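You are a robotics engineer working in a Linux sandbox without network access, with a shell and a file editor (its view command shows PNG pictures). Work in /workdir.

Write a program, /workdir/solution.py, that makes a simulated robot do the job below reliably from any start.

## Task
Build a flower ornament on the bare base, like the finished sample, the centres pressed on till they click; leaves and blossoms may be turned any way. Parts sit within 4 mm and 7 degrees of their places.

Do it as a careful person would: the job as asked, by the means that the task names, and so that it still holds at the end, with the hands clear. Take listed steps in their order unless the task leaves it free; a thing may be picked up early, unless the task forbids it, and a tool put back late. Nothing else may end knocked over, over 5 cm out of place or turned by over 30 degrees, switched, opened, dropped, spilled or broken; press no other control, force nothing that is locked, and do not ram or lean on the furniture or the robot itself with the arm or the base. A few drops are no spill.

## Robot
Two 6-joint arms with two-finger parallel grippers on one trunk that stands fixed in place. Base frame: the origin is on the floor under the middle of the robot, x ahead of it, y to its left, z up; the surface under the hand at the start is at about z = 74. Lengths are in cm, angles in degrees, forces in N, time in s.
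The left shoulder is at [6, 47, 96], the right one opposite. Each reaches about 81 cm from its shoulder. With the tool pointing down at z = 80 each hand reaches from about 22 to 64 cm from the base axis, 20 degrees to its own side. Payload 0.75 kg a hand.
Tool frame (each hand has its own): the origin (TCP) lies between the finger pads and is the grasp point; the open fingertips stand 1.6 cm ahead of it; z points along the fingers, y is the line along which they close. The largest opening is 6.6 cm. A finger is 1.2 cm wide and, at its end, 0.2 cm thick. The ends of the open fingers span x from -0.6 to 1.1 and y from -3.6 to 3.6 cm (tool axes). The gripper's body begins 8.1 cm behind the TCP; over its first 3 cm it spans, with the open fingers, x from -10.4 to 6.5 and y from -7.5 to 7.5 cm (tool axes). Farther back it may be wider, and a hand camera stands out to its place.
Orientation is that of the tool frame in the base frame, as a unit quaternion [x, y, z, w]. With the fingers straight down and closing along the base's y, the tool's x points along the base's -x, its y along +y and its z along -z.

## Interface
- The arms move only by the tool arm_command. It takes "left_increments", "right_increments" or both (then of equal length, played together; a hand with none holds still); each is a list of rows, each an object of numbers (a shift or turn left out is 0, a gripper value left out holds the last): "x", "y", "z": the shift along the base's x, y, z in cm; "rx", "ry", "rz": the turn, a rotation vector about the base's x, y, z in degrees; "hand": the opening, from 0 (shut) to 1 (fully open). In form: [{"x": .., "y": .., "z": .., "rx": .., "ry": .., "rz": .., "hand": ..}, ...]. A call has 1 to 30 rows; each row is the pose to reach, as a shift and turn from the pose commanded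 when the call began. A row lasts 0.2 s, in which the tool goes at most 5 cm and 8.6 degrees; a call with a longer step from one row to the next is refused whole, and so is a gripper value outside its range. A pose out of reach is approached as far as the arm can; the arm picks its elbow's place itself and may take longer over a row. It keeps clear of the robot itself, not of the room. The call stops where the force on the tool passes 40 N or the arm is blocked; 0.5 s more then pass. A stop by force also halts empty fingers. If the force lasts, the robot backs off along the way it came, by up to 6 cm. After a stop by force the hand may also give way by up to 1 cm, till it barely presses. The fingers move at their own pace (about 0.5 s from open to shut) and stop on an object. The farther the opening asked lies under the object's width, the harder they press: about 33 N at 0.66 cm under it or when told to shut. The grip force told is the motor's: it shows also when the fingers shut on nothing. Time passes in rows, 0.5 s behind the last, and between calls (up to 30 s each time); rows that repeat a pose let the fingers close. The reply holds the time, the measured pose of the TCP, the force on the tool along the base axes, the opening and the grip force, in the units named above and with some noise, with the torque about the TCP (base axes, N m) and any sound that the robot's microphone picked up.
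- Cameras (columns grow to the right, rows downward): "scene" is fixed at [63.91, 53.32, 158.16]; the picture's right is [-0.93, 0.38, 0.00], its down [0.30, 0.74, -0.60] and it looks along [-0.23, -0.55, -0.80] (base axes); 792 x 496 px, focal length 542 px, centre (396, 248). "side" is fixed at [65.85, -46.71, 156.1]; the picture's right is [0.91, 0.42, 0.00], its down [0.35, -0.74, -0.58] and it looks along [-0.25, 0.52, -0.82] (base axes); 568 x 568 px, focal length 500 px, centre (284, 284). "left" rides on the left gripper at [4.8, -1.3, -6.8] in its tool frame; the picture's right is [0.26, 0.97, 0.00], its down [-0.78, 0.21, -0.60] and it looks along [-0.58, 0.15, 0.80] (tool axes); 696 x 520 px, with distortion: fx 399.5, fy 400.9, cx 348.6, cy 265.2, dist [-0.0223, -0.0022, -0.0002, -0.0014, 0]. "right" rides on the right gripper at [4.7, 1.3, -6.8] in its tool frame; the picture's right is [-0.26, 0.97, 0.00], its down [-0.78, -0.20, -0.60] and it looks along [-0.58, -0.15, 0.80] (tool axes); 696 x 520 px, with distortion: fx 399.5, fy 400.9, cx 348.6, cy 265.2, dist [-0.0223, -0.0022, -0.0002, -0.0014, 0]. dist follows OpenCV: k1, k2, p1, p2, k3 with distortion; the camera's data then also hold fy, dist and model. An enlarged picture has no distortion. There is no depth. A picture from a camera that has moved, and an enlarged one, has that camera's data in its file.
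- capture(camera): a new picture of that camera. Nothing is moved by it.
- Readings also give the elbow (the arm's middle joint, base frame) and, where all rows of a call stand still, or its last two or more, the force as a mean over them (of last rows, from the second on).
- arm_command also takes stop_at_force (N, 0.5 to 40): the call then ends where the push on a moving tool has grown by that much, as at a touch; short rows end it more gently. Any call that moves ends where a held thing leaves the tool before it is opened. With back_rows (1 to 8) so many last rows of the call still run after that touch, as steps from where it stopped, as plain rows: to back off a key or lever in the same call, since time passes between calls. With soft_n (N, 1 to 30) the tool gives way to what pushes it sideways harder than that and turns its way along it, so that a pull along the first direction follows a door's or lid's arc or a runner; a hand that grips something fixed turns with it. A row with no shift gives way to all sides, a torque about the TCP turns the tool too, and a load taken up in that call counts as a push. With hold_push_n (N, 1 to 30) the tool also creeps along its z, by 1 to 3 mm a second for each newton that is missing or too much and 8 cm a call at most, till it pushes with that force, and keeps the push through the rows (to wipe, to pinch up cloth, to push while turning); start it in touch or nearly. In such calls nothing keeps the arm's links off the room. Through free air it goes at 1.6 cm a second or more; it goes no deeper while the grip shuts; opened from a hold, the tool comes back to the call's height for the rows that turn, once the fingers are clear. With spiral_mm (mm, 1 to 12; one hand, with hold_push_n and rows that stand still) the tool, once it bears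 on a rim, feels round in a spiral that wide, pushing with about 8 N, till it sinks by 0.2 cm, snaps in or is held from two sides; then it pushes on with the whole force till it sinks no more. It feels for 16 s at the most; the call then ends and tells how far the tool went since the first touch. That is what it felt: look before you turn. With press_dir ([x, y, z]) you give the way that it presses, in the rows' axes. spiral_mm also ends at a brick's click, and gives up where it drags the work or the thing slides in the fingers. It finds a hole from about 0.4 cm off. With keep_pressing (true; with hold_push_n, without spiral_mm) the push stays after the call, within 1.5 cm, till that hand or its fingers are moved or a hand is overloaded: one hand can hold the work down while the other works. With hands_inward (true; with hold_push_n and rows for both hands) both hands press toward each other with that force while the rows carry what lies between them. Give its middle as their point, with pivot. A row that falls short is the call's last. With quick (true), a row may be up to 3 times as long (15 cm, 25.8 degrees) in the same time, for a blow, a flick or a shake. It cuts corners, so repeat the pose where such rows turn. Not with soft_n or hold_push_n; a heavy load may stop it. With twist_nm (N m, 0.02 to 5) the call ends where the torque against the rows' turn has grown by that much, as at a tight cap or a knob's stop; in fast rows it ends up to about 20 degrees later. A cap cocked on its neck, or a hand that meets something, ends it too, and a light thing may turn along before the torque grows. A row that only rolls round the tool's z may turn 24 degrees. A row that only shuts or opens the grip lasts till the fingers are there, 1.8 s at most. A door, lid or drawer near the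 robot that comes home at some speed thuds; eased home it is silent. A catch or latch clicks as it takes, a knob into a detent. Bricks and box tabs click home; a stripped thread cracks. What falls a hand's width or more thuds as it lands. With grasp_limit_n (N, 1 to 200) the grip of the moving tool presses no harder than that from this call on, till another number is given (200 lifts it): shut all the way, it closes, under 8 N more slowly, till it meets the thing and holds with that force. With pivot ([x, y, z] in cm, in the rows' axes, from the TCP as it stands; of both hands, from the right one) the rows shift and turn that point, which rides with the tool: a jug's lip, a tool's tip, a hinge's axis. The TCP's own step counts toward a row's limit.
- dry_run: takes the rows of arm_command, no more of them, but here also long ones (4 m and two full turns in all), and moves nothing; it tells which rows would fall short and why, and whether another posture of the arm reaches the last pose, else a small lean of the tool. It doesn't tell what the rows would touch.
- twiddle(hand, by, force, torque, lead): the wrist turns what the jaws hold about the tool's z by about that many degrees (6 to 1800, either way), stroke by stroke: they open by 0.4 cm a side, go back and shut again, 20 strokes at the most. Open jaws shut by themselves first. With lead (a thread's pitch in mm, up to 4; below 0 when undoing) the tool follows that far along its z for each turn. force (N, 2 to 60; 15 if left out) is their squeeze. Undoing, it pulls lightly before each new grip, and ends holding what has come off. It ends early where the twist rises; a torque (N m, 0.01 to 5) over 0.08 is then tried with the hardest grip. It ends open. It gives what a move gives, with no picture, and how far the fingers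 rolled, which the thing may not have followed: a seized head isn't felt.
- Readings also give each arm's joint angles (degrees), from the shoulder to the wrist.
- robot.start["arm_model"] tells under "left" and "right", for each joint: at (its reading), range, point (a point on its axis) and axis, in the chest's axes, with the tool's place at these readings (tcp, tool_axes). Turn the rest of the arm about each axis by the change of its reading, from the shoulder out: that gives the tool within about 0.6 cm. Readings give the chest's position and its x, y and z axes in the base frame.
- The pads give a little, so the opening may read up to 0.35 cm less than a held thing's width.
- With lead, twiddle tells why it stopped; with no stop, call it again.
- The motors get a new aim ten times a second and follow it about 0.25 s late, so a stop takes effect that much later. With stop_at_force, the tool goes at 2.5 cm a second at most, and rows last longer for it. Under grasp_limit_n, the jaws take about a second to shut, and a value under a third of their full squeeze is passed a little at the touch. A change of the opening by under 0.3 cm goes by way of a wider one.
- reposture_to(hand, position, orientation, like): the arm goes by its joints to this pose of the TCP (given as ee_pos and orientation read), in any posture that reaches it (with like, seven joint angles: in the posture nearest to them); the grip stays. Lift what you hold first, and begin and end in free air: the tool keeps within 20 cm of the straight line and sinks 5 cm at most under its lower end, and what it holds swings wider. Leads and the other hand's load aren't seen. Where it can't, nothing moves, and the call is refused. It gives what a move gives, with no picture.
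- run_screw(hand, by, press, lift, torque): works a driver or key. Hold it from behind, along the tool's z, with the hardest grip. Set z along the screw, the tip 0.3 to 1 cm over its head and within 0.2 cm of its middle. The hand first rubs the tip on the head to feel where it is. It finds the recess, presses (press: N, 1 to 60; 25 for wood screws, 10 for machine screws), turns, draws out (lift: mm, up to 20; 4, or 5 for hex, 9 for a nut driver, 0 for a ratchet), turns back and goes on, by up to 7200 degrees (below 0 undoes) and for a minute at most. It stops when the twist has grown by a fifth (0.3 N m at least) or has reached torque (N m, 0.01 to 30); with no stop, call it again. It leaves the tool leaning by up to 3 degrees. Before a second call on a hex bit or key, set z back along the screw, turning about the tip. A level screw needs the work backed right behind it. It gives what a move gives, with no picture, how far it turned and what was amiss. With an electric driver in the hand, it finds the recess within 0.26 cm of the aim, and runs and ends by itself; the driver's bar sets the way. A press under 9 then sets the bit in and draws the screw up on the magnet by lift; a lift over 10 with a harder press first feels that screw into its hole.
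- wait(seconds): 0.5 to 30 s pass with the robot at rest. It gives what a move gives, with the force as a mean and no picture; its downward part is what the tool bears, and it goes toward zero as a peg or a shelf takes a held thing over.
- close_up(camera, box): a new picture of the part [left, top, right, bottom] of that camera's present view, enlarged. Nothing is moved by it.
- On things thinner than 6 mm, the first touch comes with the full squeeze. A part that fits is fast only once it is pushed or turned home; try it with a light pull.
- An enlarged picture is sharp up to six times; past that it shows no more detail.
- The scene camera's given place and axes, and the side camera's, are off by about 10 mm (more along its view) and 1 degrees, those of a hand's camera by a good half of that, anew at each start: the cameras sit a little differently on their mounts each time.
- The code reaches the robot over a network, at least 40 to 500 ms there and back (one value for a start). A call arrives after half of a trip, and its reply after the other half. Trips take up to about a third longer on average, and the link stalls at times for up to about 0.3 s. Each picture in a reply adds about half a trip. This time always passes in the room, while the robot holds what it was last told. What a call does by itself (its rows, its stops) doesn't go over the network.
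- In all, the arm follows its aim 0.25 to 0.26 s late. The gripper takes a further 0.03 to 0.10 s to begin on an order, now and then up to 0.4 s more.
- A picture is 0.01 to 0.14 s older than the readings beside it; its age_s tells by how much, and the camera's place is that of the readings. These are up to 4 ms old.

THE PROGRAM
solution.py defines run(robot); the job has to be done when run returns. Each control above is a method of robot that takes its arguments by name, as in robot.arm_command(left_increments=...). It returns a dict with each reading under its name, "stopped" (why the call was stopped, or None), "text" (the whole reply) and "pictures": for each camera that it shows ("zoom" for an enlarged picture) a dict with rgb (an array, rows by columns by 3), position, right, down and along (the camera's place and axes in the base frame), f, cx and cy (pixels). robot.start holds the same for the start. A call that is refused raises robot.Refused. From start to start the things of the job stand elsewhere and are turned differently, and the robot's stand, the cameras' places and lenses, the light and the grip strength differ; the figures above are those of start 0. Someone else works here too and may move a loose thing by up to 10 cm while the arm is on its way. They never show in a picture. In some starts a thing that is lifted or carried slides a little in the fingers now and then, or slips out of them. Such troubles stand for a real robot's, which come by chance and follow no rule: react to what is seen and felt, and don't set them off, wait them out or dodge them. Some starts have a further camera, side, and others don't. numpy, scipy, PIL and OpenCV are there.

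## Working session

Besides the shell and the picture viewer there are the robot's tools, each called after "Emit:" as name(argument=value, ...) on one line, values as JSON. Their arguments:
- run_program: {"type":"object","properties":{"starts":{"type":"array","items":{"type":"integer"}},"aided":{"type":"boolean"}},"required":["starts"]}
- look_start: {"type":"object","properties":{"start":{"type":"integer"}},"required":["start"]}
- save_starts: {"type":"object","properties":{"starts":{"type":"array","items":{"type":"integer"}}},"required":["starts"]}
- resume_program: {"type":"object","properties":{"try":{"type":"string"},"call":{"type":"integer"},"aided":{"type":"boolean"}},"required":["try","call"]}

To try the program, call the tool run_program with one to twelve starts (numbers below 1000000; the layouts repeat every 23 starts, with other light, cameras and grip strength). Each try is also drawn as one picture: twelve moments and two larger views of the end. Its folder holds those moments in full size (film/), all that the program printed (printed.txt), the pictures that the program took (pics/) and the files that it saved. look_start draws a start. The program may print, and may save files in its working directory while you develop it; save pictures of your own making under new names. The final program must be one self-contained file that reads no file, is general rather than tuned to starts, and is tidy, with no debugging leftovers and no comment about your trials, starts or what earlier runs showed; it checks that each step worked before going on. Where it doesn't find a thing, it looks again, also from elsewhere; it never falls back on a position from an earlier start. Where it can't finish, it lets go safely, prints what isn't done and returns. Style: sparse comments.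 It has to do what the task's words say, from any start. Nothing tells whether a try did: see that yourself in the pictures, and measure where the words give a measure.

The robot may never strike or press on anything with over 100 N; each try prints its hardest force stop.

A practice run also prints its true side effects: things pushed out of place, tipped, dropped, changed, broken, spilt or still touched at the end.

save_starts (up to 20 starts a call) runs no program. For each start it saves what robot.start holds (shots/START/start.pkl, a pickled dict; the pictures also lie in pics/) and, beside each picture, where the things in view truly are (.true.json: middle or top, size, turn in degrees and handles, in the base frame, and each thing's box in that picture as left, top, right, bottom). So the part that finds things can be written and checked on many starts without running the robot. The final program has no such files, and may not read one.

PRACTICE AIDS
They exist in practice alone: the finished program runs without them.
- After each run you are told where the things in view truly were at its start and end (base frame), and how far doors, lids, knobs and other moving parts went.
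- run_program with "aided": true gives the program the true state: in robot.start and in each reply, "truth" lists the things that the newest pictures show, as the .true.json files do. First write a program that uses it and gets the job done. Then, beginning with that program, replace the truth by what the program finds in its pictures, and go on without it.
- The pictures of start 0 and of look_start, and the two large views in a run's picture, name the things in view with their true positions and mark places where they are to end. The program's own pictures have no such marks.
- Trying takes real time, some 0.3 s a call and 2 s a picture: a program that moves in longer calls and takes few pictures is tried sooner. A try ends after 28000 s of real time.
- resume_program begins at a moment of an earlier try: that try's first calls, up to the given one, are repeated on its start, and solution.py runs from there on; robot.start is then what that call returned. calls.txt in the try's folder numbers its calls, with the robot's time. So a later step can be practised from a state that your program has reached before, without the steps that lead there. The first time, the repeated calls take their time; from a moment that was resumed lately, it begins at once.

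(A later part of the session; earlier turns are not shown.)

Emit:
run_program(starts=[71,73,78,80,81,83,84,85,88,89,90,70], aided=false)

```text
start 71: the program ran to its end; ended at 1045 s after 615 calls; force stops 0; side effects: none; picture: runs/029_start71/film.png
truly, at the start (base frame, cm): bare clay base middle [44.8, -6.3, 76.2], turned -90.0 degrees; short stem middle [29.3, 15.7, 80.7], turned -93.0 degrees; clay leaf pair middle [65.8, 15.2, 74.5], turned -147.0 degrees; pink clay blossom middle [57.0, 4.9, 74.5], turned -82.0 degrees; tallest stem middle [40.1, 15.1, 82.7], turned -93.0 degrees; clay leaf pair middle [30.8, -5.5, 74.5], turned 79.0 degrees; blue clay blossom middle [25.1, 4.9, 74.5], turned -80.0 degrees; shortest stem middle [34.7, 15.4, 79.7], turned -93.0 degrees; clay leaf pair middle [58.1, -5.9, 74.5], turned 72.0 degrees; white clay blossom middle [59.9, -21.4, 74.5], turned 26.0 degrees; tall stem middle [45.5, 14.8, 81.7], turned -93.0 degrees; clay leaf pair middle [34.7, -16.4, 74.5], turned 48.0 degrees; purple clay blossom middle [40.1, -28.7, 74.5], turned -26.0 degrees; red heart bead middle [53.0, -31.0, 74.6], turned -19.0 degrees; orange heart bead middle [28.1, -21.0, 74.6], turned -94.0 degrees; flower centre middle [51.7, 19.8, 74.7], turned -142.0 degrees
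truly, at the end (base frame, cm): bare clay base middle [44.8, -6.3, 76.2], turned -89.0 degrees; short stem middle [46.9, 4.2, 80.8], turned -113.0 degrees; clay leaf pair middle [47.4, -2.8, 86.2], turned -168.0 degrees; pink clay blossom middle [47.0, 4.0, 85.2], turned -54.0 degrees; tallest stem middle [47.4, -2.8, 82.8], turned 9.0 degrees; clay leaf pair middle [46.9, 4.2, 82.2], turned 108.0 degrees; blue clay blossom middle [47.3, -2.8, 89.2], turned -169.0 degrees; shortest stem middle [47.1, -9.8, 79.8], turned 147.0 degrees; clay leaf pair middle [47.1, -9.8, 80.2], turned 16.0 degrees; white clay blossom middle [47.2, -9.8, 83.2], turned 13.0 degrees; tall stem middle [47.6, -16.8, 81.8], turned 150.0 degrees; clay leaf pair middle [47.6, -16.8, 84.2], turned -32.0 degrees; purple clay blossom middle [47.4, -16.8, 87.2], turned -170.0 degrees; red heart bead middle [42.3, 0.6, 77.8], turned -89.0 degrees; orange heart bead middle [42.4, -13.4, 77.8], turned -89.0 degrees; flower centre middle [47.6, -16.8, 88.5], turned -46.0 degrees
Trying again: out of reach.
Trying again: out of reach.
The ornament is finished.

start 73: the program ran to its end; ended at 869 s after 545 calls; force stops 0; side effects: none; picture: runs/029_start73/film.png
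truly, at the start (base frame, cm): bare clay base middle [50.5, -0.2, 76.2], turned -89.0 degrees; short stem middle [35.4, 18.8, 80.7], turned -93.0 degrees; clay leaf pair middle [35.6, 12.2, 74.5], turned 4.0 degrees; pink clay blossom middle [47.6, 25.7, 74.5], turned 89.0 degrees; tallest stem middle [46.2, 18.2, 82.7], turned -93.0 degrees; clay leaf pair middle [54.1, -24.8, 74.5], turned -124.0 degrees; blue clay blossom middle [36.4, -14.3, 74.5], turned -171.0 degrees; shortest stem middle [40.8, 18.5, 79.7], turned -93.0 degrees; clay leaf pair middle [37.9, -2.5, 74.5], turned 158.0 degrees; white clay blossom middle [65.8, -7.2, 74.5], turned 8.0 degrees; tall stem middle [51.6, 17.9, 81.7], turned -93.0 degrees; clay leaf pair middle [68.7, -22.8, 74.5], turned -3.0 degrees; purple clay blossom middle [46.4, -25.4, 74.5], turned -2.0 degrees; red heart bead middle [27.7, -13.2, 74.6], turned -127.0 degrees; orange heart bead middle [27.6, -3.2, 74.6], turned -172.0 degrees; flower centre middle [57.8, 22.3, 74.7], turned -102.0 degrees
truly, at the end (base frame, cm): bare clay base middle [50.5, -0.2, 76.2], turned -89.0 degrees; short stem middle [52.6, 10.4, 80.8], turned 171.0 degrees; clay leaf pair middle [52.6, 10.4, 82.2], turned -25.0 degrees; pink clay blossom middle [52.6, 10.5, 85.2], turned 96.0 degrees; tallest stem middle [53.1, 3.3, 82.8], turned 154.0 degrees; clay leaf pair middle [53.4, -10.7, 84.2], turned -141.0 degrees; blue clay blossom middle [53.0, 3.3, 89.2], turned -171.0 degrees; shortest stem middle [52.9, -3.7, 79.8], turned 155.0 degrees; clay leaf pair middle [52.8, -3.7, 80.2], turned -138.0 degrees; white clay blossom middle [53.0, -3.7, 83.2], turned -29.0 degrees; tall stem middle [53.4, -10.7, 81.8], turned -28.0 degrees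; clay leaf pair middle [53.1, 3.4, 86.2], turned 47.0 degrees; purple clay blossom middle [53.3, -10.8, 87.2], turned -133.0 degrees; red heart bead middle [48.0, 6.7, 77.8], turned -89.0 degrees; orange heart bead middle [48.2, -7.3, 77.8], turned -88.0 degrees; flower centre middle [53.4, -10.7, 88.5], turned 29.0 degrees
The ornament is finished.

start 78: the program ran to its end; ended at 1085 s after 574 calls; force stops 0; side effects: none; picture: runs/029_start78/film.png
truly, at the start (base frame, cm): bare clay base middle [48.5, -5.2, 76.2], turned -91.0 degrees; short stem middle [29.7, 14.2, 80.7], turned -90.0 degrees; clay leaf pair middle [36.6, -0.6, 74.5], turned 179.0 degrees; pink clay blossom middle [20.3, 6.8, 74.5], turned -103.0 degrees; tallest stem middle [40.5, 14.2, 82.7], turned -90.0 degrees; clay leaf pair middle [45.3, -27.5, 74.5], turned 63.0 degrees; blue clay blossom middle [26.7, -15.8, 74.5], turned -97.0 degrees; shortest stem middle [35.1, 14.2, 79.7], turned -90.0 degrees; clay leaf pair middle [27.5, -5.0, 74.5], turned -3.0 degrees; white clay blossom middle [35.5, -30.5, 74.5], turned -85.0 degrees; tall stem middle [45.9, 14.2, 81.7], turned -90.0 degrees; clay leaf pair middle [34.6, 25.6, 74.5], turned 129.0 degrees; purple clay blossom middle [59.8, -20.2, 74.5], turned 58.0 degrees; red heart bead middle [37.7, -7.6, 74.6], turned -5.0 degrees; orange heart bead middle [28.9, 2.8, 74.6], turned 102.0 degrees; flower centre middle [54.7, 20.5, 74.7], turned 100.0 degrees
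truly, at the end (base frame, cm): bare clay base middle [48.4, -5.1, 76.2], turned -91.0 degrees; short stem middle [50.9, 5.3, 80.8], turned 32.0 degrees; clay leaf pair middle [51.0, 5.3, 82.2], turned 128.0 degrees; pink clay blossom middle [51.1, 5.3, 85.2], turned 12.0 degrees; tallest stem middle [51.2, -1.7, 82.8], turned 19.0 degrees; clay leaf pair middle [50.6, -8.6, 80.2], turned -174.0 degrees; blue clay blossom middle [51.1, -1.6, 89.2], turned 118.0 degrees; shortest stem middle [50.6, -8.6, 79.8], turned 137.0 degrees; clay leaf pair middle [50.9, -15.7, 84.2], turned 180.0 degrees; white clay blossom middle [50.8, -8.5, 83.2], turned 40.0 degrees; tall stem middle [50.9, -15.7, 81.8], turned 163.0 degrees; clay leaf pair middle [51.2, -1.7, 86.2], turned -33.0 degrees; purple clay blossom middle [51.1, -15.8, 87.2], turned -36.0 degrees; red heart bead middle [46.2, 1.9, 77.8], turned -91.0 degrees; orange heart bead middle [45.8, -12.1, 77.8], turned -91.0 degrees; flower centre middle [50.9, 5.3, 86.5], turned 75.0 degrees
The ornament is finished.

start 80: the program ran to its end; ended at 1370 s after 656 calls; force stops 0; side effects: none; picture: runs/029_start80/film.png
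truly, at the start (base frame, cm): bare clay base middle [56.7, -6.4, 76.2], turned -87.0 degrees; short stem middle [37.1, 16.5, 80.7], turned -96.0 degrees; clay leaf pair middle [68.7, 12.5, 74.5], turned -104.0 degrees; pink clay blossom middle [36.7, 3.4, 74.5], turned -85.0 degrees; tallest stem middle [47.9, 15.5, 82.7], turned -96.0 degrees; clay leaf pair middle [45.8, 0.7, 74.5], turned 8.0 degrees; blue clay blossom middle [33.5, -5.1, 74.5], turned -57.0 degrees; shortest stem middle [42.5, 16.0, 79.7], turned -96.0 degrees; clay leaf pair middle [42.4, -4.9, 74.5], turned -2.0 degrees; white clay blossom middle [44.8, -11.7, 74.5], turned 137.0 degrees; tall stem middle [53.3, 14.9, 81.7], turned -96.0 degrees; clay leaf pair middle [35.1, -23.8, 74.5], turned 105.0 degrees; purple clay blossom middle [73.1, -26.6, 74.5], turned 12.0 degrees; red heart bead middle [56.0, -30.1, 74.6], turned 89.0 degrees; orange heart bead middle [45.9, -21.2, 74.6], turned 91.0 degrees; flower centre middle [44.7, 23.7, 74.7], turned 87.0 degrees
truly, at the end (base frame, cm): bare clay base middle [56.5, -6.4, 76.2], turned -87.0 degrees; short stem middle [58.3, 4.2, 80.8], turned 142.0 degrees; clay leaf pair middle [59.1, -2.8, 86.2], turned 41.0 degrees; pink clay blossom middle [58.1, 4.1, 85.2], turned -149.0 degrees; tallest stem middle [59.1, -2.8, 82.8], turned 176.0 degrees; clay leaf pair middle [58.2, 4.1, 82.2], turned -39.0 degrees; blue clay blossom middle [58.9, -2.8, 89.2], turned -176.0 degrees; shortest stem middle [59.0, -9.8, 79.8], turned -147.0 degrees; clay leaf pair middle [59.0, -9.8, 80.2], turned 22.0 degrees; white clay blossom middle [58.9, -9.9, 83.2], turned -155.0 degrees; tall stem middle [59.8, -16.8, 81.8], turned -135.0 degrees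; clay leaf pair middle [59.8, -16.8, 84.2], turned 28.0 degrees; purple clay blossom middle [59.9, -16.7, 87.2], turned 39.0 degrees; red heart bead middle [53.7, 0.5, 77.8], turned -87.0 degrees; orange heart bead middle [54.5, -13.6, 77.8], turned -86.0 degrees; flower centre middle [58.3, 4.2, 86.5], turned -155.0 degrees
Trying again: the green leaf is not where it was taken to be.
Trying again: the green leaf is not where it was taken to be.
Trying again: the yellow centre is not in the fingers.
Trying again: the left arm was stopped: stopped in row 1 (left hand): the held thing left the tool; the commanded pose is now the measured one.
Trying again: the green leaf lies otherwise than planned.
The ornament is finished.

start 81: the program ran to its end; ended at 967 s after 565 calls; force stops 0; side effects: none; picture: runs/029_start81/film.png
truly, at the start (base frame, cm): bare clay base middle [45.5, 4.2, 76.2], turned 96.0 degrees; short stem middle [31.2, 24.5, 80.7], turned -79.0 degrees; clay leaf pair middle [54.7, 23.5, 74.5], turned 4.0 degrees; pink clay blossom middle [21.7, 16.3, 74.5], turned -114.0 degrees; tallest stem middle [41.8, 26.5, 82.7], turned -79.0 degrees; clay leaf pair middle [28.4, -8.2, 74.5], turned -90.0 degrees; blue clay blossom middle [20.6, 5.6, 74.5], turned -64.0 degrees; shortest stem middle [36.5, 25.5, 79.7], turned -79.0 degrees; clay leaf pair middle [61.9, -12.6, 74.5], turned 69.0 degrees; white clay blossom middle [53.0, -16.4, 74.5], turned -35.0 degrees; tall stem middle [47.1, 27.6, 81.7], turned -79.0 degrees; clay leaf pair middle [30.4, 1.3, 74.5], turned 116.0 degrees; purple clay blossom middle [32.2, -18.3, 74.5], turned 7.0 degrees; red heart bead middle [52.9, -23.8, 74.6], turned -179.0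 degrees; orange heart bead middle [43.4, -18.5, 74.6], turned -49.0 degrees; flower centre middle [53.2, 31.6, 74.7], turned -84.0 degrees
truly, at the end (base frame, cm): bare clay base middle [45.5, 4.2, 76.2], turned 96.0 degrees; short stem middle [44.3, -6.4, 80.8], turned 110.0 degrees; clay leaf pair middle [41.7, 14.3, 84.2], turned -113.0 degrees; pink clay blossom middle [44.5, -6.4, 85.2], turned 18.0 degrees; tallest stem middle [43.2, 0.4, 82.8], turned 15.0 degrees; clay leaf pair middle [42.8, 7.4, 80.2], turned -75.0 degrees; blue clay blossom middle [43.3, 0.4, 89.2], turned 19.0 degrees; shortest stem middle [42.8, 7.4, 79.8], turned 65.0 degrees; clay leaf pair middle [43.2, 0.5, 86.2], turned 41.0 degrees; white clay blossom middle [42.8, 7.3, 83.2], turned -89.0 degrees; tall stem middle [41.7, 14.4, 81.8], turned 103.0 degrees; clay leaf pair middle [44.4, -6.4, 82.2], turned -4.0 degrees; purple clay blossom middle [41.6, 14.5, 87.2], turned 99.0 degrees; red heart bead middle [48.7, -2.5, 77.8], turned 97.0 degrees; orange heart bead middle [47.2, 11.5, 77.8], turned 96.0 degrees; flower centre middle [44.3, -6.4, 86.5], turned -10.0 degrees
The ornament is finished.

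start 83: the program ran to its end; ended at 993 s after 525 calls; force stops 0; side effects: none; picture: runs/029_start83/film.png
truly, at the start (base frame, cm): bare clay base middle [44.1, 5.2, 76.2], turned -90.0 degrees; short stem middle [28.8, 24.7, 80.7], turned -88.0 degrees; clay leaf pair middle [28.1, 18.6, 74.5], turned 178.0 degrees; pink clay blossom middle [47.4, 34.9, 74.5], turned 109.0 degrees; tallest stem middle [39.6, 25.1, 82.7], turned -88.0 degrees; clay leaf pair middle [31.7, 8.6, 74.5], turned -90.0 degrees; blue clay blossom middle [24.9, 7.0, 74.5], turned -79.0 degrees; shortest stem middle [34.2, 24.9, 79.7], turned -88.0 degrees; clay leaf pair middle [58.4, 26.9, 74.5], turned -84.0 degrees; white clay blossom middle [29.2, -15.8, 74.5], turned 78.0 degrees; tall stem middle [45.0, 25.3, 81.7], turned -88.0 degrees; clay leaf pair middle [26.2, -6.5, 74.5], turned -67.0 degrees; purple clay blossom middle [58.1, -14.8, 74.5], turned 116.0 degrees; red heart bead middle [57.0, -1.4, 74.6], turned -1.0 degrees; orange heart bead middle [33.2, -1.8, 74.6], turned -7.0 degrees; flower centre middle [28.9, 33.6, 74.7], turned 1.0 degrees
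truly, at the end (base frame, cm): bare clay base middle [44.0, 5.2, 76.2], turned -90.0 degrees; short stem middle [46.3, 15.7, 80.8], turned 11.0 degrees; clay leaf pair middle [46.7, 8.7, 86.2], turned 2.0 degrees; pink clay blossom middle [46.2, 15.6, 85.2], turned -156.0 degrees; tallest stem middle [46.7, 8.7, 82.8], turned 127.0 degrees; clay leaf pair middle [46.4, 1.7, 80.2], turned -49.0 degrees; blue clay blossom middle [46.8, 8.9, 89.2], turned 55.0 degrees; shortest stem middle [46.3, 1.7, 79.8], turned 145.0 degrees; clay leaf pair middle [46.3, 15.6, 82.2], turned -48.0 degrees; white clay blossom middle [46.2, 1.7, 83.2], turned -166.0 degrees; tall stem middle [46.7, -5.3, 81.8], turned 114.0 degrees; clay leaf pair middle [46.7, -5.3, 84.2], turned 135.0 degrees; purple clay blossom middle [46.7, -5.2, 87.2], turned 108.0 degrees; red heart bead middle [41.6, 12.2, 77.8], turned -92.0 degrees; orange heart bead middle [41.6, -1.8, 77.8], turned -90.0 degrees; flower centre middle [46.3, 15.7, 86.5], turned -171.0 degrees
Trying again: the green leaf is not where it was taken to be.
The ornament is finished.

start 84: the program ran to its end; ended at 1076 s after 596 calls; force stops 0; side effects: none; picture: runs/029_start84/film.png
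truly, at the start (base frame, cm): bare clay base middle [47.1, 6.2, 76.2], turned -92.0 degrees; short stem middle [31.1, 26.5, 80.7], turned -90.0 degrees; clay leaf pair middle [34.4, 18.1, 74.5], turned 47.0 degrees; pink clay blossom middle [24.4, 19.4, 74.5], turned -83.0 degrees; tallest stem middle [41.9, 26.4, 82.7], turned -90.0 degrees; clay leaf pair middle [35.6, -19.5, 74.5], turned -6.0 degrees; blue clay blossom middle [22.6, -1.3, 74.5], turned -95.0 degrees; shortest stem middle [36.5, 26.4, 79.7], turned -90.0 degrees; clay leaf pair middle [33.1, -6.6, 74.5], turned 149.0 degrees; white clay blossom middle [58.7, -6.3, 74.5], turned 8.0 degrees; tall stem middle [47.3, 26.3, 81.7], turned -90.0 degrees; clay leaf pair middle [46.1, -20.9, 74.5], turned -86.0 degrees; purple clay blossom middle [53.2, -16.9, 74.5], turned -15.0 degrees; red heart bead middle [61.2, 9.2, 74.6], turned 85.0 degrees; orange heart bead middle [19.7, -9.1, 74.6], turned -63.0 degrees; flower centre middle [58.6, 20.0, 74.7], turned 89.0 degrees
truly, at the end (base frame, cm): bare clay base middle [47.1, 6.1, 76.2], turned -92.0 degrees; short stem middle [49.8, 16.5, 80.8], turned 21.0 degrees; clay leaf pair middle [49.8, 16.5, 82.2], turned -109.0 degrees; pink clay blossom middle [49.9, 16.4, 85.2], turned -35.0 degrees; tallest stem middle [49.9, 9.5, 82.8], turned 40.0 degrees; clay leaf pair middle [49.9, 9.6, 86.2], turned -131.0 degrees; blue clay blossom middle [50.0, 9.6, 89.2], turned 59.0 degrees; shortest stem middle [49.2, 2.5, 79.8], turned 135.0 degrees; clay leaf pair middle [49.2, 2.5, 80.2], turned 135.0 degrees; white clay blossom middle [49.3, 2.7, 83.2], turned 48.0 degrees; tall stem middle [49.3, -4.5, 81.8], turned 6.0 degrees; clay leaf pair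 middle [49.3, -4.5, 84.2], turned 44.0 degrees; purple clay blossom middle [49.2, -4.4, 87.2], turned 152.0 degrees; red heart bead middle [44.9, 13.3, 77.8], turned -92.0 degrees; orange heart bead middle [44.3, -0.8, 77.8], turned -92.0 degrees; flower centre middle [49.2, 2.5, 84.5], turned 37.0 degrees
Trying again: the right arm was stopped: stopped in row 10 (right hand): the held thing left the tool; the commanded pose is now the measured one.
Trying again: the left arm was stopped: stopped in row 8 (left hand): the held thing left the tool; the commanded pose is now the measured one.
The ornament is finished.

start 85: the program ran to its end; ended at 1055 s after 593 calls; force stops 0; side effects: none; picture: runs/029_start85/film.png
truly, at the start (base frame, cm): bare clay base middle [51.3, -0.5, 76.2], turned -90.0 degrees; short stem middle [31.3, 22.0, 80.7], turned -96.0 degrees; clay leaf pair middle [62.3, 7.3, 74.5], turned -42.0 degrees; pink clay blossom middle [31.4, 10.2, 74.5], turned -91.0 degrees; tallest stem middle [42.1, 20.8, 82.7], turned -96.0 degrees; clay leaf pair middle [55.9, 21.4, 74.5], turned -54.0 degrees; blue clay blossom middle [29.7, 2.0, 74.5], turned -72.0 degrees; shortest stem middle [36.7, 21.4, 79.7], turned -96.0 degrees; clay leaf pair middle [58.5, -19.8, 74.5], turned -54.0 degrees; white clay blossom middle [35.6, -19.2, 74.5], turned -175.0 degrees; tall stem middle [47.4, 20.2, 81.7], turned -96.0 degrees; clay leaf pair middle [39.0, -6.9, 74.5], turned 140.0 degrees; purple clay blossom middle [68.0, -16.6, 74.5], turned -66.0 degrees; red heart bead middle [61.5, -7.5, 74.6], turned -60.0 degrees; orange heart bead middle [28.9, -6.7, 74.6], turned -132.0 degrees; flower centre middle [62.2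, 18.8, 74.7], turned 61.0 degrees
truly, at the end (base frame, cm): bare clay base middle [51.2, -0.5, 76.2], turned -90.0 degrees; short stem middle [53.5, 10.0, 80.8], turned 152.0 degrees; clay leaf pair middle [53.6, 10.0, 82.2], turned -66.0 degrees; pink clay blossom middle [53.5, 10.2, 85.2], turned 107.0 degrees; tallest stem middle [53.9, 3.0, 82.8], turned 110.0 degrees; clay leaf pair middle [53.9, 3.0, 86.2], turned -22.0 degrees; blue clay blossom middle [54.0, 3.1, 89.2], turned 29.0 degrees; shortest stem middle [53.4, -4.0, 79.8], turned 142.0 degrees; clay leaf pair middle [53.8, -11.0, 84.2], turned -149.0 degrees; white clay blossom middle [53.6, -4.1, 83.2], turned -49.0 degrees; tall stem middle [53.8, -11.0, 81.8], turned -23.0 degrees; clay leaf pair middle [53.4, -3.9, 80.2], turned -136.0 degrees; purple clay blossom middle [53.8, -11.2, 87.2], turned -81.0 degrees; red heart bead middle [48.8, 6.5, 77.8], turned -91.0 degrees; orange heart bead middle [48.7, -7.5, 77.8], turned -90.0 degrees; flower centre middle [53.5, 10.0, 86.5], turned 43.0 degrees
The ornament is finished.

start 88: the program ran to its end; ended at 1237 s after 684 calls; force stops 0; side effects: none; picture: runs/029_start88/film.png
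truly, at the start (base frame, cm): bare clay base middle [50.7, -13.0, 76.2], turned -92.0 degrees; short stem middle [35.2, 12.0, 80.7], turned -94.0 degrees; clay leaf pair middle [59.8, 12.8, 74.5], turned -48.0 degrees; pink clay blossom middle [27.9, 3.7, 74.5], turned -80.0 degrees; tallest stem middle [46.0, 11.3, 82.7], turned -94.0 degrees; clay leaf pair middle [30.2, -23.8, 74.5], turned -84.0 degrees; blue clay blossom middle [25.6, -6.0, 74.5], turned -80.0 degrees; shortest stem middle [40.6, 11.7, 79.7], turned -94.0 degrees; clay leaf pair middle [32.8, -4.5, 74.5], turned 86.0 degrees; white clay blossom middle [65.0, -21.6, 74.5], turned 145.0 degrees; tall stem middle [51.3, 11.0, 81.7], turned -94.0 degrees; clay leaf pair middle [37.6, -12.2, 74.5], turned -145.0 degrees; purple clay blossom middle [60.1, -33.3, 74.5], turned 93.0 degrees; red heart bead middle [44.5, -35.6, 74.6], turned -112.0 degrees; orange heart bead middle [39.1, -19.0, 74.6], turned 75.0 degrees; flower centre middle [57.2, 18.9, 74.7], turned -107.0 degrees
truly, at the end (base frame, cm): bare clay base middle [50.7, -13.0, 76.2], turned -92.0 degrees; short stem middle [53.4, -2.6, 80.8], turned -118.0 degrees; clay leaf pair middle [53.5, -9.6, 86.2], turned 22.0 degrees; pink clay blossom middle [53.2, -2.6, 85.2], turned -171.0 degrees; tallest stem middle [53.5, -9.6, 82.8], turned -172.0 degrees; clay leaf pair middle [52.9, -16.6, 80.2], turned 0.0 degrees; blue clay blossom middle [53.6, -9.4, 89.2], turned 91.0 degrees; shortest stem middle [52.9, -16.6, 79.8], turned -59.0 degrees; clay leaf pair middle [53.0, -23.6, 84.2], turned -45.0 degrees; white clay blossom middle [53.1, -16.6, 83.2], turned -5.0 degrees; tall stem middle [53.0, -23.6, 81.8], turned 144.0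 degrees; clay leaf pair middle [53.3, -2.5, 82.2], turned 57.0 degrees; purple clay blossom middle [53.2, -23.6, 87.2], turned -10.0 degrees; red heart bead middle [48.5, -5.9, 77.8], turned -91.0 degrees; orange heart bead middle [48.1, -19.9, 77.8], turned -91.0 degrees; flower centre middle [53.0, -23.6, 88.5], turned 126.0 degrees
Trying again: the right arm was stopped: stopped in row 13 (right hand): the held thing left the tool; the commanded pose is now the measured one.
Trying again: the right arm was stopped: stopped in row 8 (right hand): the held thing left the tool; the commanded pose is now the measured one.
The ornament is finished.

start 89: the program ran to its end; ended at 960 s after 567 calls; force stops 0; side effects: none; picture: runs/029_start89/film.png
truly, at the start (base frame, cm): bare clay base middle [50.2, 0.7, 76.2], turned -87.0 degrees; short stem middle [37.3, 23.0, 80.7], turned -104.0 degrees; clay leaf pair middle [39.7, -7.6, 74.5], turned -114.0 degrees; pink clay blossom middle [31.1, 11.0, 74.5], turned -91.0 degrees; tallest stem middle [47.8, 20.5, 82.7], turned -104.0 degrees; clay leaf pair middle [37.5, 29.2, 74.5], turned -16.0 degrees; blue clay blossom middle [34.0, 1.1, 74.5], turned -58.0 degrees; shortest stem middle [42.6, 21.7, 79.7], turned -104.0 degrees; clay leaf pair middle [61.3, 18.2, 74.5], turned -25.0 degrees; white clay blossom middle [57.5, -21.2, 74.5], turned 12.0 degrees; tall stem middle [53.1, 19.2, 81.7], turned -104.0 degrees; clay leaf pair middle [66.5, -7.7, 74.5], turned 106.0 degrees; purple clay blossom middle [36.9, -16.0, 74.5], turned -101.0 degrees; red heart bead middle [47.4, -28.4, 74.6], turned -80.0 degrees; orange heart bead middle [25.6, -13.3, 74.6], turned -71.0 degrees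; flower centre middle [26.5, 27.7, 74.7], turned -90.0 degrees
truly, at the end (base frame, cm): bare clay base middle [50.2, 0.7, 76.2], turned -87.0 degrees; short stem middle [52.0, 11.3, 80.8], turned 10.0 degrees; clay leaf pair middle [53.3, -9.6, 84.2], turned -160.0 degrees; pink clay blossom middle [51.9, 11.4, 85.2], turned 152.0 degrees; tallest stem middle [52.7, 4.3, 82.8], turned 122.0 degrees; clay leaf pair middle [52.7, 4.3, 86.2], turned 124.0 degrees; blue clay blossom middle [52.8, 4.4, 89.2], turned 29.0 degrees; shortest stem middle [52.7, -2.7, 79.8], turned 141.0 degrees; clay leaf pair middle [52.0, 11.3, 82.2], turned -31.0 degrees; white clay blossom middle [52.8, -2.7, 83.2], turned 6.0 degrees; tall stem middle [53.3, -9.7, 81.8], turned -34.0 degrees; clay leaf pair middle [52.6, -2.8, 80.2], turned 45.0 degrees; purple clay blossom middle [53.5, -9.8, 87.2], turned -25.0 degrees; red heart bead middle [47.5, 7.6, 77.8], turned -87.0 degrees; orange heart bead middle [48.0, -6.4, 77.8], turned -87.0 degrees; flower centre middle [52.7, 4.3, 90.5], turned 48.0 degrees
Trying again: the green leaf is not where it was taken to be.
The ornament is finished.

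start 90: the program ran to its end; ended at 1066 s after 594 calls; force stops 0; side effects: none; picture: runs/029_start90/film.png
truly, at the start (base frame, cm): bare clay base middle [51.3, -0.5, 76.2], turned -90.0 degrees; short stem middle [38.1, 18.6, 80.7], turned -89.0 degrees; clay leaf pair middle [63.4, 7.9, 74.5], turned 126.0 degrees; pink clay blossom middle [31.7, 5.4, 74.5], turned 148.0 degrees; tallest stem middle [48.9, 18.7, 82.7], turned -89.0 degrees; clay leaf pair middle [37.8, -19.6, 74.5], turned -1.0 degrees; blue clay blossom middle [36.0, 26.1, 74.5], turned -18.0 degrees; shortest stem middle [43.5, 18.6, 79.7], turned -89.0 degrees; clay leaf pair middle [27.5, -6.4, 74.5], turned 158.0 degrees; white clay blossom middle [57.7, -20.6, 74.5], turned 34.0 degrees; tall stem middle [54.3, 18.8, 81.7], turned -89.0 degrees; clay leaf pair middle [65.0, -11.2, 74.5], turned -72.0 degrees; purple clay blossom middle [45.1, -26.9, 74.5], turned -157.0 degrees; red heart bead middle [63.1, -2.3, 74.6], turned 104.0 degrees; orange heart bead middle [36.8, -4.6, 74.6], turned 51.0 degrees; flower centre middle [23.3, 19.4, 74.7], turned -111.0 degrees
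truly, at the end (base frame, cm): bare clay base middle [51.2, -0.5, 76.2], turned -90.0 degrees; short stem middle [53.5, 10.0, 80.8], turned 30.0 degrees; clay leaf pair middle [53.6, 10.0, 82.2], turned 133.0 degrees; pink clay blossom middle [53.6, 10.1, 85.2], turned 26.0 degrees; tallest stem middle [53.9, 3.1, 82.8], turned 146.0 degrees; clay leaf pair middle [54.0, -11.0, 84.2], turned 180.0 degrees; blue clay blossom middle [54.1, 3.2, 89.2], turned 66.0 degrees; shortest stem middle [53.5, -3.9, 79.8], turned 167.0 degrees; clay leaf pair middle [54.0, 3.1, 86.2], turned 41.0 degrees; white clay blossom middle [53.7, -3.8, 83.2], turned 44.0 degrees; tall stem middle [54.0, -11.0, 81.8], turned -32.0 degrees; clay leaf pair middle [53.5, -3.9, 80.2], turned -145.0 degrees; purple clay blossom middle [54.0, -11.1, 87.2], turned -62.0 degrees; red heart bead middle [48.8, 6.6, 77.8], turned -90.0 degrees; orange heart bead middle [48.8, -7.5, 77.8], turned -89.0 degrees; flower centre middle [53.5, 10.0, 86.5], turned 14.0 degrees
The ornament is finished.

start 70: the program ran to its end; ended at 1260 s after 571 calls; force stops 0; side effects: none; picture: runs/029_start70/film.png
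truly, at the start (base frame, cm): bare clay base middle [51.9, 6.6, 76.2], turned -94.0 degrees; short stem middle [33.1, 31.5, 80.7], turned -88.0 degrees; clay leaf pair middle [40.1, 21.8, 74.5], turned 15.0 degrees; pink clay blossom middle [30.3, 20.4, 74.5], turned -94.0 degrees; tallest stem middle [43.9, 31.8, 82.7], turned -88.0 degrees; clay leaf pair middle [37.8, 14.3, 74.5], turned -116.0 degrees; blue clay blossom middle [25.6, 6.0, 74.5], turned -76.0 degrees; shortest stem middle [38.5, 31.7, 79.7], turned -88.0 degrees; clay leaf pair middle [33.4, -7.8, 74.5], turned -112.0 degrees; white clay blossom middle [59.5, -16.1, 74.5], turned 72.0 degrees; tall stem middle [49.3, 32.0, 81.7], turned -88.0 degrees; clay leaf pair middle [64.3, 9.7, 74.5], turned -168.0 degrees; purple clay blossom middle [44.9, -17.9, 74.5], turned 169.0 degrees; red heart bead middle [27.4, -5.0, 74.6], turned -4.0 degrees; orange heart bead middle [35.6, 4.3, 74.6], turned -26.0 degrees; flower centre middle [37.4, 39.2, 74.7], turned 164.0 degrees
truly, at the end (base frame, cm): bare clay base middle [51.9, 6.6, 76.2], turned -94.0 degrees; short stem middle [54.8, 16.9, 80.8], turned -8.0 degrees; clay leaf pair middle [54.8, 9.8, 86.2], turned 142.0 degrees; pink clay blossom middle [54.8, 17.0, 85.2], turned 113.0 degrees; tallest stem middle [54.8, 9.9, 82.8], turned 88.0 degrees; clay leaf pair middle [53.9, 2.9, 80.2], turned 134.0 degrees; blue clay blossom middle [54.8, 10.0, 89.2], turned 106.0 degrees; shortest stem middle [54.0, 2.9, 79.8], turned 119.0 degrees; clay leaf pair middle [54.0, -4.1, 84.2], turned 32.0 degrees; white clay blossom middle [54.1, 3.0, 83.2], turned 46.0 degrees; tall stem middle [54.0, -4.1, 81.8], turned 116.0 degrees; clay leaf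 pair middle [54.8, 16.9, 82.2], turned 112.0 degrees; purple clay blossom middle [54.0, -4.2, 87.2], turned -66.0 degrees; red heart bead middle [49.9, 13.7, 77.8], turned -94.0 degrees; orange heart bead middle [49.0, -0.3, 77.8], turned -93.0 degrees; flower centre middle [54.0, -4.1, 88.5], turned -99.0 degrees
Trying again: the green leaf is not where it was taken to be.
The ornament is finished.
```

```bash
cd /workdir && for d in runs/029_start*; do echo "$d snaps $(grep -c snap $d/log.txt) pops $(grep -c 'pop' $d/log.txt) thud $(grep -c thud $d/log.txt) $(tail -1 $d/log.txt)"; done; grep -E "MOVE|FAILED|NO WAY|  !|askew|hooked|dragged" runs/029_start71/log.txt | cut -c1-200; echo; grep -E "MOVE|FAILED|NO WAY|  !|askew|hooked|dragged" runs/029_start80/log.txt | cut -c1-200
```

```text
runs/029_start70 snaps 4 pops 0 thud 0 [571 1259] cpu 154.85
runs/029_start71 snaps 4 pops 0 thud 0 [615 1045] cpu 182.51
runs/029_start73 snaps 4 pops 0 thud 0 [545 869] cpu 135.64
runs/029_start78 snaps 4 pops 0 thud 0 [574 1085] cpu 173.34
runs/029_start80 snaps 4 pops 0 thud 0 [656 1370] cpu 265.97
runs/029_start81 snaps 4 pops 0 thud 0 [565 967] cpu 145.40
runs/029_start83 snaps 4 pops 0 thud 0 [525 993] cpu 130.94
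runs/029_start84 snaps 4 pops 0 thud 0 [596 1076] cpu 188.75
runs/029_start85 snaps 4 pops 0 thud 0 [593 1055] cpu 174.11
runs/029_start88 snaps 4 pops 0 thud 0 [684 1237] cpu 213.23
runs/029_start89 snaps 4 pops 0 thud 0 [567 960] cpu 163.42
runs/029_start90 snaps 4 pops 0 thud 0 [594 1066] cpu 160.14
[45 64] MOVE the red heart [ 52.95 -30.56  73.99] -0.15 right (90, np.float64(0.64), -0.0) 26 to the red heart
[71 125] MOVE the orange heart [ 28.16 -20.66  73.99] -0.06 right (-90, np.float64(-0.64), -0.0) 19 to the orange heart
[88 155] FAILED in insertion out of reach
[89 156] FAILED out of reach
[102 179] MOVE the orange heart [33.52  3.06 74.01] -0.09 right (-90, np.float64(-0.64), -0.0) 19 to the orange heart
[130 238] MOVE the green leaf [58.04 -5.63 74.01] -2.53 right (346, 0.0, -0.15) 32 to [ 26. -19.  74.]
[146 280] MOVE the 9.6 cm stem [34.54 15.46 74.82] -0.21 left (84, 0.0, 0.0) 47 to the 9.6 cm stem
[172 328] MOVE the green leaf [ 26.16 -18.88  74.  ] -0.02 right (0, 0.0, 0.0) 26 to the leaf on the 9.6 cm stem
[198 376] MOVE the white blossom [ 59.51 -21.35  74.03] -0.01 right (0, 0.57, 0.0) 26 to the blossom on the 9.6 cm stem
[222 408] MOVE the yellow centre [32.23  9.31 73.98] -0.01 right (96, 0.0, 0.0) 26 to the centre on the 9.6 cm stem
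[244 448]   ! right None heard: snap 1.77
[250 454] MOVE the 11.6 cm stem [29.2  15.72 74.81] -0.03 right (60, 0.0, 0.0) 38 to the 11.6 cm stem
[275 490] MOVE the green leaf [30.79 -5.23 73.98] -0.03 left (180, 0.0, 0.0) 26 to the leaf on the 11.6 cm stem
[304 535] MOVE the pink blossom [56.88  5.29 74.03] -1.43 left (288, 0.57, 0.0) 37 to the blossom on the 11.6 cm stem
[341 582] MOVE the yellow centre [20.56 11.23 73.99] -0.01 left (180, 0.0, 0.0) 26 to the centre on the 11.6 cm stem
[359 613]   ! left None heard: snap 1.80
[365 618] MOVE the 13.6 cm stem [45.32 14.97 74.8 ] -1.09 right (72, 0.0, 0.0) 55 to the 13.6 cm stem
[397 671] MOVE the green leaf [ 34.7  -15.91  74.  ] -0.40 right (0, 0.0, 0.0) 10 to the leaf on the 13.6 cm stem
[423 721] MOVE the purple blossom [ 39.62 -28.14  74.  ] -0.01 right (180, -0.57, 0.0) 26 to the blossom on the 13.6 cm stem
[448 760] MOVE the yellow centre [51.56 19.96 74.  ] -2.22 left (228, 0.0, 0.0) 26 to [30. -7. 74.]
[462 794] MOVE the yellow centre [30.14 -7.31 74.  ] -0.01 right (264, 0.0, 0.0) 26 to the centre on the 13.6 cm stem
[489 842]   ! right None heard: snap 1.75
[494 848] MOVE the 15.6 cm stem [39.92 15.3  74.82] -0.04 left (192, 0.0, 0.0) 38 to the 15.6 cm stem
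[520 890] MOVE the green leaf [65.62 15.41 74.  ] -1.65 left (333, 0.0, -0.7) 42 to the leaf on the 15.6 cm stem
[550 936] MOVE the blue blossom [25.    5.27 74.01] -0.06 right (144, 0.57, 0.0) 26 to the blossom on the 15.6 cm stem
[576 978] MOVE the yellow centre [52.19 14.92 73.98] -0.42 left (240, 0.0, 0.0) 32 to the centre on the 15.6 cm stem
[607 1033]   ! left None heard: snap 1.75

[46 75] MOVE the red heart [ 56.05 -30.42  73.98] -2.56 right (-138, np.float64(0.39), -0.0) 19 to [ 29. -13.  74.]
[59 120] MOVE the red heart [ 29.14 -12.89  74.  ] -0.56 right (138, np.float64(-0.39), -0.0) 37 to the red heart
[86 175] MOVE the orange heart [ 46.02 -21.79  74.  ] -0.01 right (90, np.float64(0.64), -0.0) 26 to the orange heart
[111 226] MOVE drag the green leaf [69.26 12.09 74.01] -2.41 left -116.20 46 [-2.58  4.28 -0.  ]
[118 242]   hooked [-0.04  0.07 -0.05] [-5.4  2.7  2.6]
[119 246]   dragged [ 0.13  0.74 -0.2 ] [ 4.6 -2.7 -0.4]
[121 249] MOVE the 9.6 cm stem [43.14 15.68 74.79] -0.98 right (72, 0.0, 0.0) 72 to the 9.6 cm stem
[145 295] MOVE the green leaf [ 35.4  -23.88  74.  ] -0.14 right (0, 0.0, 0.0) 32 to the leaf on the 9.6 cm stem
[147 310] FAILED the green leaf is not where it was taken to be
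[153 325] MOVE the green leaf [46.19  0.48 74.  ] -0.20 right (0, 0.0, 0.0) 32 to the leaf on the 9.6 cm stem
[157 346] FAILED the green leaf is not where it was taken to be
[161 351] MOVE the green leaf [42.8  -5.15 74.  ] -0.26 right (0, 0.0, 0.0) 32 to the leaf on the 9.6 cm stem
[187 407] MOVE the white blossom [ 45.17 -12.04  74.01] -0.19 right (324, -0.57, 0.0) 32 to the blossom on the 9.6 cm stem
[213 451] MOVE the yellow centre [27.57 21.38 73.98] -1.83 right (84, 0.0, 0.0) 42 to the centre on the 9.6 cm stem
[227 486] FAILED the yellow centre is not in the fingers
[231 491] MOVE the yellow centre [27.29 21.68 73.99] -2.87 right (96, 0.0, 0.0) 48 to the centre on the 9.6 cm stem
[252 539]   ! right None heard: snap 1.78
[259 547] MOVE the 11.6 cm stem [37.78 16.28 74.81] -0.11 left (84, 0.0, 0.0) 38 to the 11.6 cm stem
[285 595] MOVE the green leaf [45.7   6.99 74.02] -0.77 left (0, 0.0, 0.0) 37 to the leaf on the 11.6 cm stem
[310 641] MOVE the pink blossom [37.11  3.22 74.06] -0.56 left (36, -0.57, 0.0) 37 to the blossom on the 11.6 cm stem
[337 686] MOVE the yellow centre [45.14 23.3  73.98] -0.53 left (204, 0.0, 0.0) 37 to the centre on the 11.6 cm stem
[357 727]   ! left None heard: snap 1.80
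[362 732] MOVE the 13.6 cm stem [53.78 14.6  74.81] -3.18 right (60, 0.0, 0.0) 63 to the 13.6 cm stem
[389 785] MOVE the green leaf [ 35.32 -23.83  74.01] -0.19 right (180, 0.0, 0.0) 26 to the leaf on the 13.6 cm stem
[421 853] MOVE the purple blossom [ 72.76 -27.05  74.01] -0.75 right (0, 0.57, 0.0) 42 to the blossom on the 13.6 cm stem
[447 896] MOVE the yellow centre [57.14 22.27 73.98] -2.21 left (0, 0.0, 0.0) 26 to [36.  2. 74.]
[460 929] MOVE the yellow centre [36.05  1.92 74.  ] -0.01 right (156, 0.0, 0.0) 26 to the centre on the 13.6 cm stem
[484 981]   ! right None heard: snap 1.80
[490 989] MOVE the 15.6 cm stem [48.47 15.16 74.77] -0.75 left (48, 0.0, 0.0) 55 to the 15.6 cm stem
[527 1071] MOVE the green leaf [66.04 16.09 73.99] -4.04 left (220, 0.0, -1.3) 37 to [25. -8. 74.]
[537 1113]   ! left stopped in row 1 (left hand): the held thing left the tool; the commanded pose is now the measured one stopped in row 1 (left hand): the held thing left the tool; the commanded pos
[537 1113] FAILED the left arm was stopped: stopped in row 1 (left hand): the held thing left the tool; the commanded pose is now the measured one
[537 1113] MOVE the green leaf [66.09 16.08 73.98] -4.44 left (250, 0.0, -2.2) 32 to [42.  0. 74.]
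[539 1134] FAILED the green leaf lies otherwise than planned
[539 1134] MOVE the green leaf [66.89 14.73 73.98] -3.61 left (194, 0.0, -0.15) 37 to [25. -8. 74.]
[556 1186] MOVE the green leaf [25.21 -8.34 74.  ] -0.84 right (180, 0.0, 0.0) 42 to the leaf on the 15.6 cm stem
[590 1250] MOVE the blue blossom [33.74 -5.26 74.04] -1.11 right (144, 0.57, 0.0) 42 to the blossom on the 15.6 cm stem
[619 1302] MOVE the yellow centre [63.95 19.83 73.99] -3.04 left (288, 0.0, 0.0) 48 to the centre on the 15.6 cm stem
[648 1356]   ! left None heard: snap 1.77
```

```bash
cd /workdir && awk -F'[][ ]' '$2>=71 && $2<=103' runs/029_start71/log.txt | cut -c1-230; echo; awk -F'[][ ]' '$2>=145 && $2<=161' runs/029_start80/log.txt | cut -c1-230; ls runs/029_start71/dbg | sed -n 1,40p | tr '\n' ' '
```

```text
[71 125]   inspect 0.95 12.26 0.07 lean [1.16 0.49] [0. 0.] [ 0.96 12.26  0.95 10.24]
[71 125] MOVE the orange heart [ 28.16 -20.66  73.99] -0.06 right (-90, np.float64(-0.64), -0.0) 19 to the orange heart
[73 133]   locate heart [ 28.29 -21.01  73.99] -94.11 0.98 17.00 0.98 lean 0.06 anchor [-0.03 -0.03 -0.03]
[75 136]   locate heart [ 28.28 -21.02  73.99] -94.01 0.99 17.00 0.99 lean 0.15 anchor [-0.03 -0.03 -0.04]
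[76 138]   at part [ 0.02 -0.08  0.01]
[79 142]   hold 4.28 [ 0.02  0.09  0.   -0.1   0.05 -0.25] [0.97]
[81 145]   hold 4.28 [-0.13  0.17 -0.29 17.12  4.76 -4.92] [0.67 0.71 0.65]
[82 145]   sight right [ 0.76 11.51] 8.70 [0.88 1.  ] [0.92 2.72] True off [-0.31  0.25  2.72] hand [-0.01  0.03  0.01  0.78  0.5  -0.7 ] lean [0. 0.]
[84 149]   sight left [0.27 6.79] 1.83 [0.92 0.99] [ 3.39 24.16] False off [-0.31  0.25  2.72] hand [-0.01  0.03  0.01  0.78  0.5  -0.7 ] lean [0. 0.]
[86 152]   sight left [0.4  3.85] 1.55 [0.96 1.  ] [ 3.15 27.72] False off [-0.31  0.25  2.72] hand [-0.01  0.03  0.01  0.78  0.5  -0.7 ] lean [0. 0.]
[88 155]   sight left [0.36 6.39] 2.27 [0.86 0.99] [ 2.56 23.59] False off [-0.31  0.25  2.72] hand [-0.01  0.03  0.01  0.78  0.5  -0.7 ] lean [0. 0.]
[88 155] FAILED in insertion out of reach
[89 156] FAILED out of reach
[101 179] check base [(np.float64(6.4834269828402284), array([ 0.01, -0.05,  0.  ,  0.  ,  0.  ,  0.  ])), (np.float64(0.4963434116561416), array([ 0.02, -0.05,  0.  ,  0.  ,  0.  ,  0.  ]))]
[102 179]   spot the orange heart [33.63  3.04 74.59] 77.15 0.20 19.22 1.00
[102 179]   spot the orange heart [51.7  11.97 76.66] 85.87 88.65 18.07 0.50
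[102 179]   spot the orange heart [ 41.79 -20.59  75.56] 137.56 60.96 22.48 0.47
[102 179] MOVE the orange heart [33.52  3.06 74.01] -0.09 right (-90, np.float64(-0.64), -0.0) 19 to the orange heart

[145 295]   inspect 0.99 10.37 -0.08 lean [-0.03  0.17] [0. 0.] [ 0.98 10.37  1.    7.84]
[145 295] MOVE the green leaf [ 35.4  -23.88  74.  ] -0.14 right (0, 0.0, 0.0) 32 to the leaf on the 9.6 cm stem
[147 310]   locate leaf [ 35.4  -23.88  74.  ] -76.17 0.00 0.00 0.00 lean 0.11 anchor [0. 0. 0.]
[147 310] FAILED the green leaf is not where it was taken to be
[151 325]   spot the green leaf [ 35.29 -23.83  74.45] -76.29 0.15 19.71 1.00
[152 325]   spot the green leaf [ 35.28 -23.77  74.48] -76.12 0.66 33.33 1.00
[153 325]   spot the green leaf [ 35.43 -24.26  74.49] -75.69 0.87 38.00 1.00
[153 325] MOVE the green leaf [46.19  0.48 74.  ] -0.20 right (0, 0.0, 0.0) 32 to the leaf on the 9.6 cm stem
[155 342]   locate leaf [46.03  0.41 73.99] 7.07 1.00 13.17 1.00 lean 0.04 anchor [-0.04  0.   -0.03]
[157 346]   locate leaf [46.03  0.41 73.99] 7.07 0.00 14.02 0.00 lean 0.04 anchor [-0.04  0.   -0.03]
[157 346] FAILED the green leaf is not where it was taken to be
[159 351]   spot the green leaf [45.72  6.97 74.46] 37.35 0.35 19.37 1.00
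[160 351]   spot the green leaf [ 35.28 -23.77  74.48] -76.12 0.66 33.33 1.00
[161 351]   spot the green leaf [ 35.43 -24.26  74.49] -75.72 0.88 38.00 1.00
[161 351] MOVE the green leaf [42.8  -5.15 74.  ] -0.26 right (0, 0.0, 0.0) 32 to the leaf on the 9.6 cm stem
0047_001_locate.jpg 0049_002_locate.jpg 0055_003_hold.jpg 0057_004_hold.jpg 0058_005_sight.jpg 0060_006_sight.jpg 0062_007_sight.jpg 0063_008_sight.jpg 0071_009_inspect.jpg 0071_010_inspect.jpg 0073_011_locate.jpg 0075_012_locate.jpg 0079_013_hold.jpg 0081_014_hold.jpg 0082_015_sight.jpg 0084_016_sight.jpg 0086_017_sight.jpg 0088_018_sight.jpg 0104_019_locate.jpg 0106_020_locate.jpg 0110_021_hold.jpg 0113_022_hold.jpg 0114_023_sight.jpg 0116_024_sight.jpg 0118_025_sight.jpg 0120_026_sight.jpg 0122_027_sight.jpg 0130_028_inspect.jpg 0130_029_inspect.jpg 0132_030_locate.jpg 0134_031_locate.jpg 0140_032_hold.jpg 0143_033_hold.jpg 0148_034_locate.jpg 0150_035_locate.jpg 0154_036_hold.jpg 0157_037_hold.jpg 0158_038_sight.jpg 0159_039_sight.jpg 0160_040_sight.jpg 
```

```bash
cd /workdir && python3 -c "
import cv2,glob,numpy as np
fs=['runs/029_start71/dbg/0081_014_hold.jpg','runs/029_start71/dbg/0084_016_sight.jpg']+glob.glob('runs/029_start80/dbg/0147*')+glob.glob('runs/029_start80/dbg/0157*')
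ims=[cv2.resize(cv2.imread(f),(696,520)) for f in fs]
cv2.imwrite('v.png',np.vstack([np.hstack(ims[:2]),np.hstack(ims[2:4])]))"
```

```text
(no output)
```

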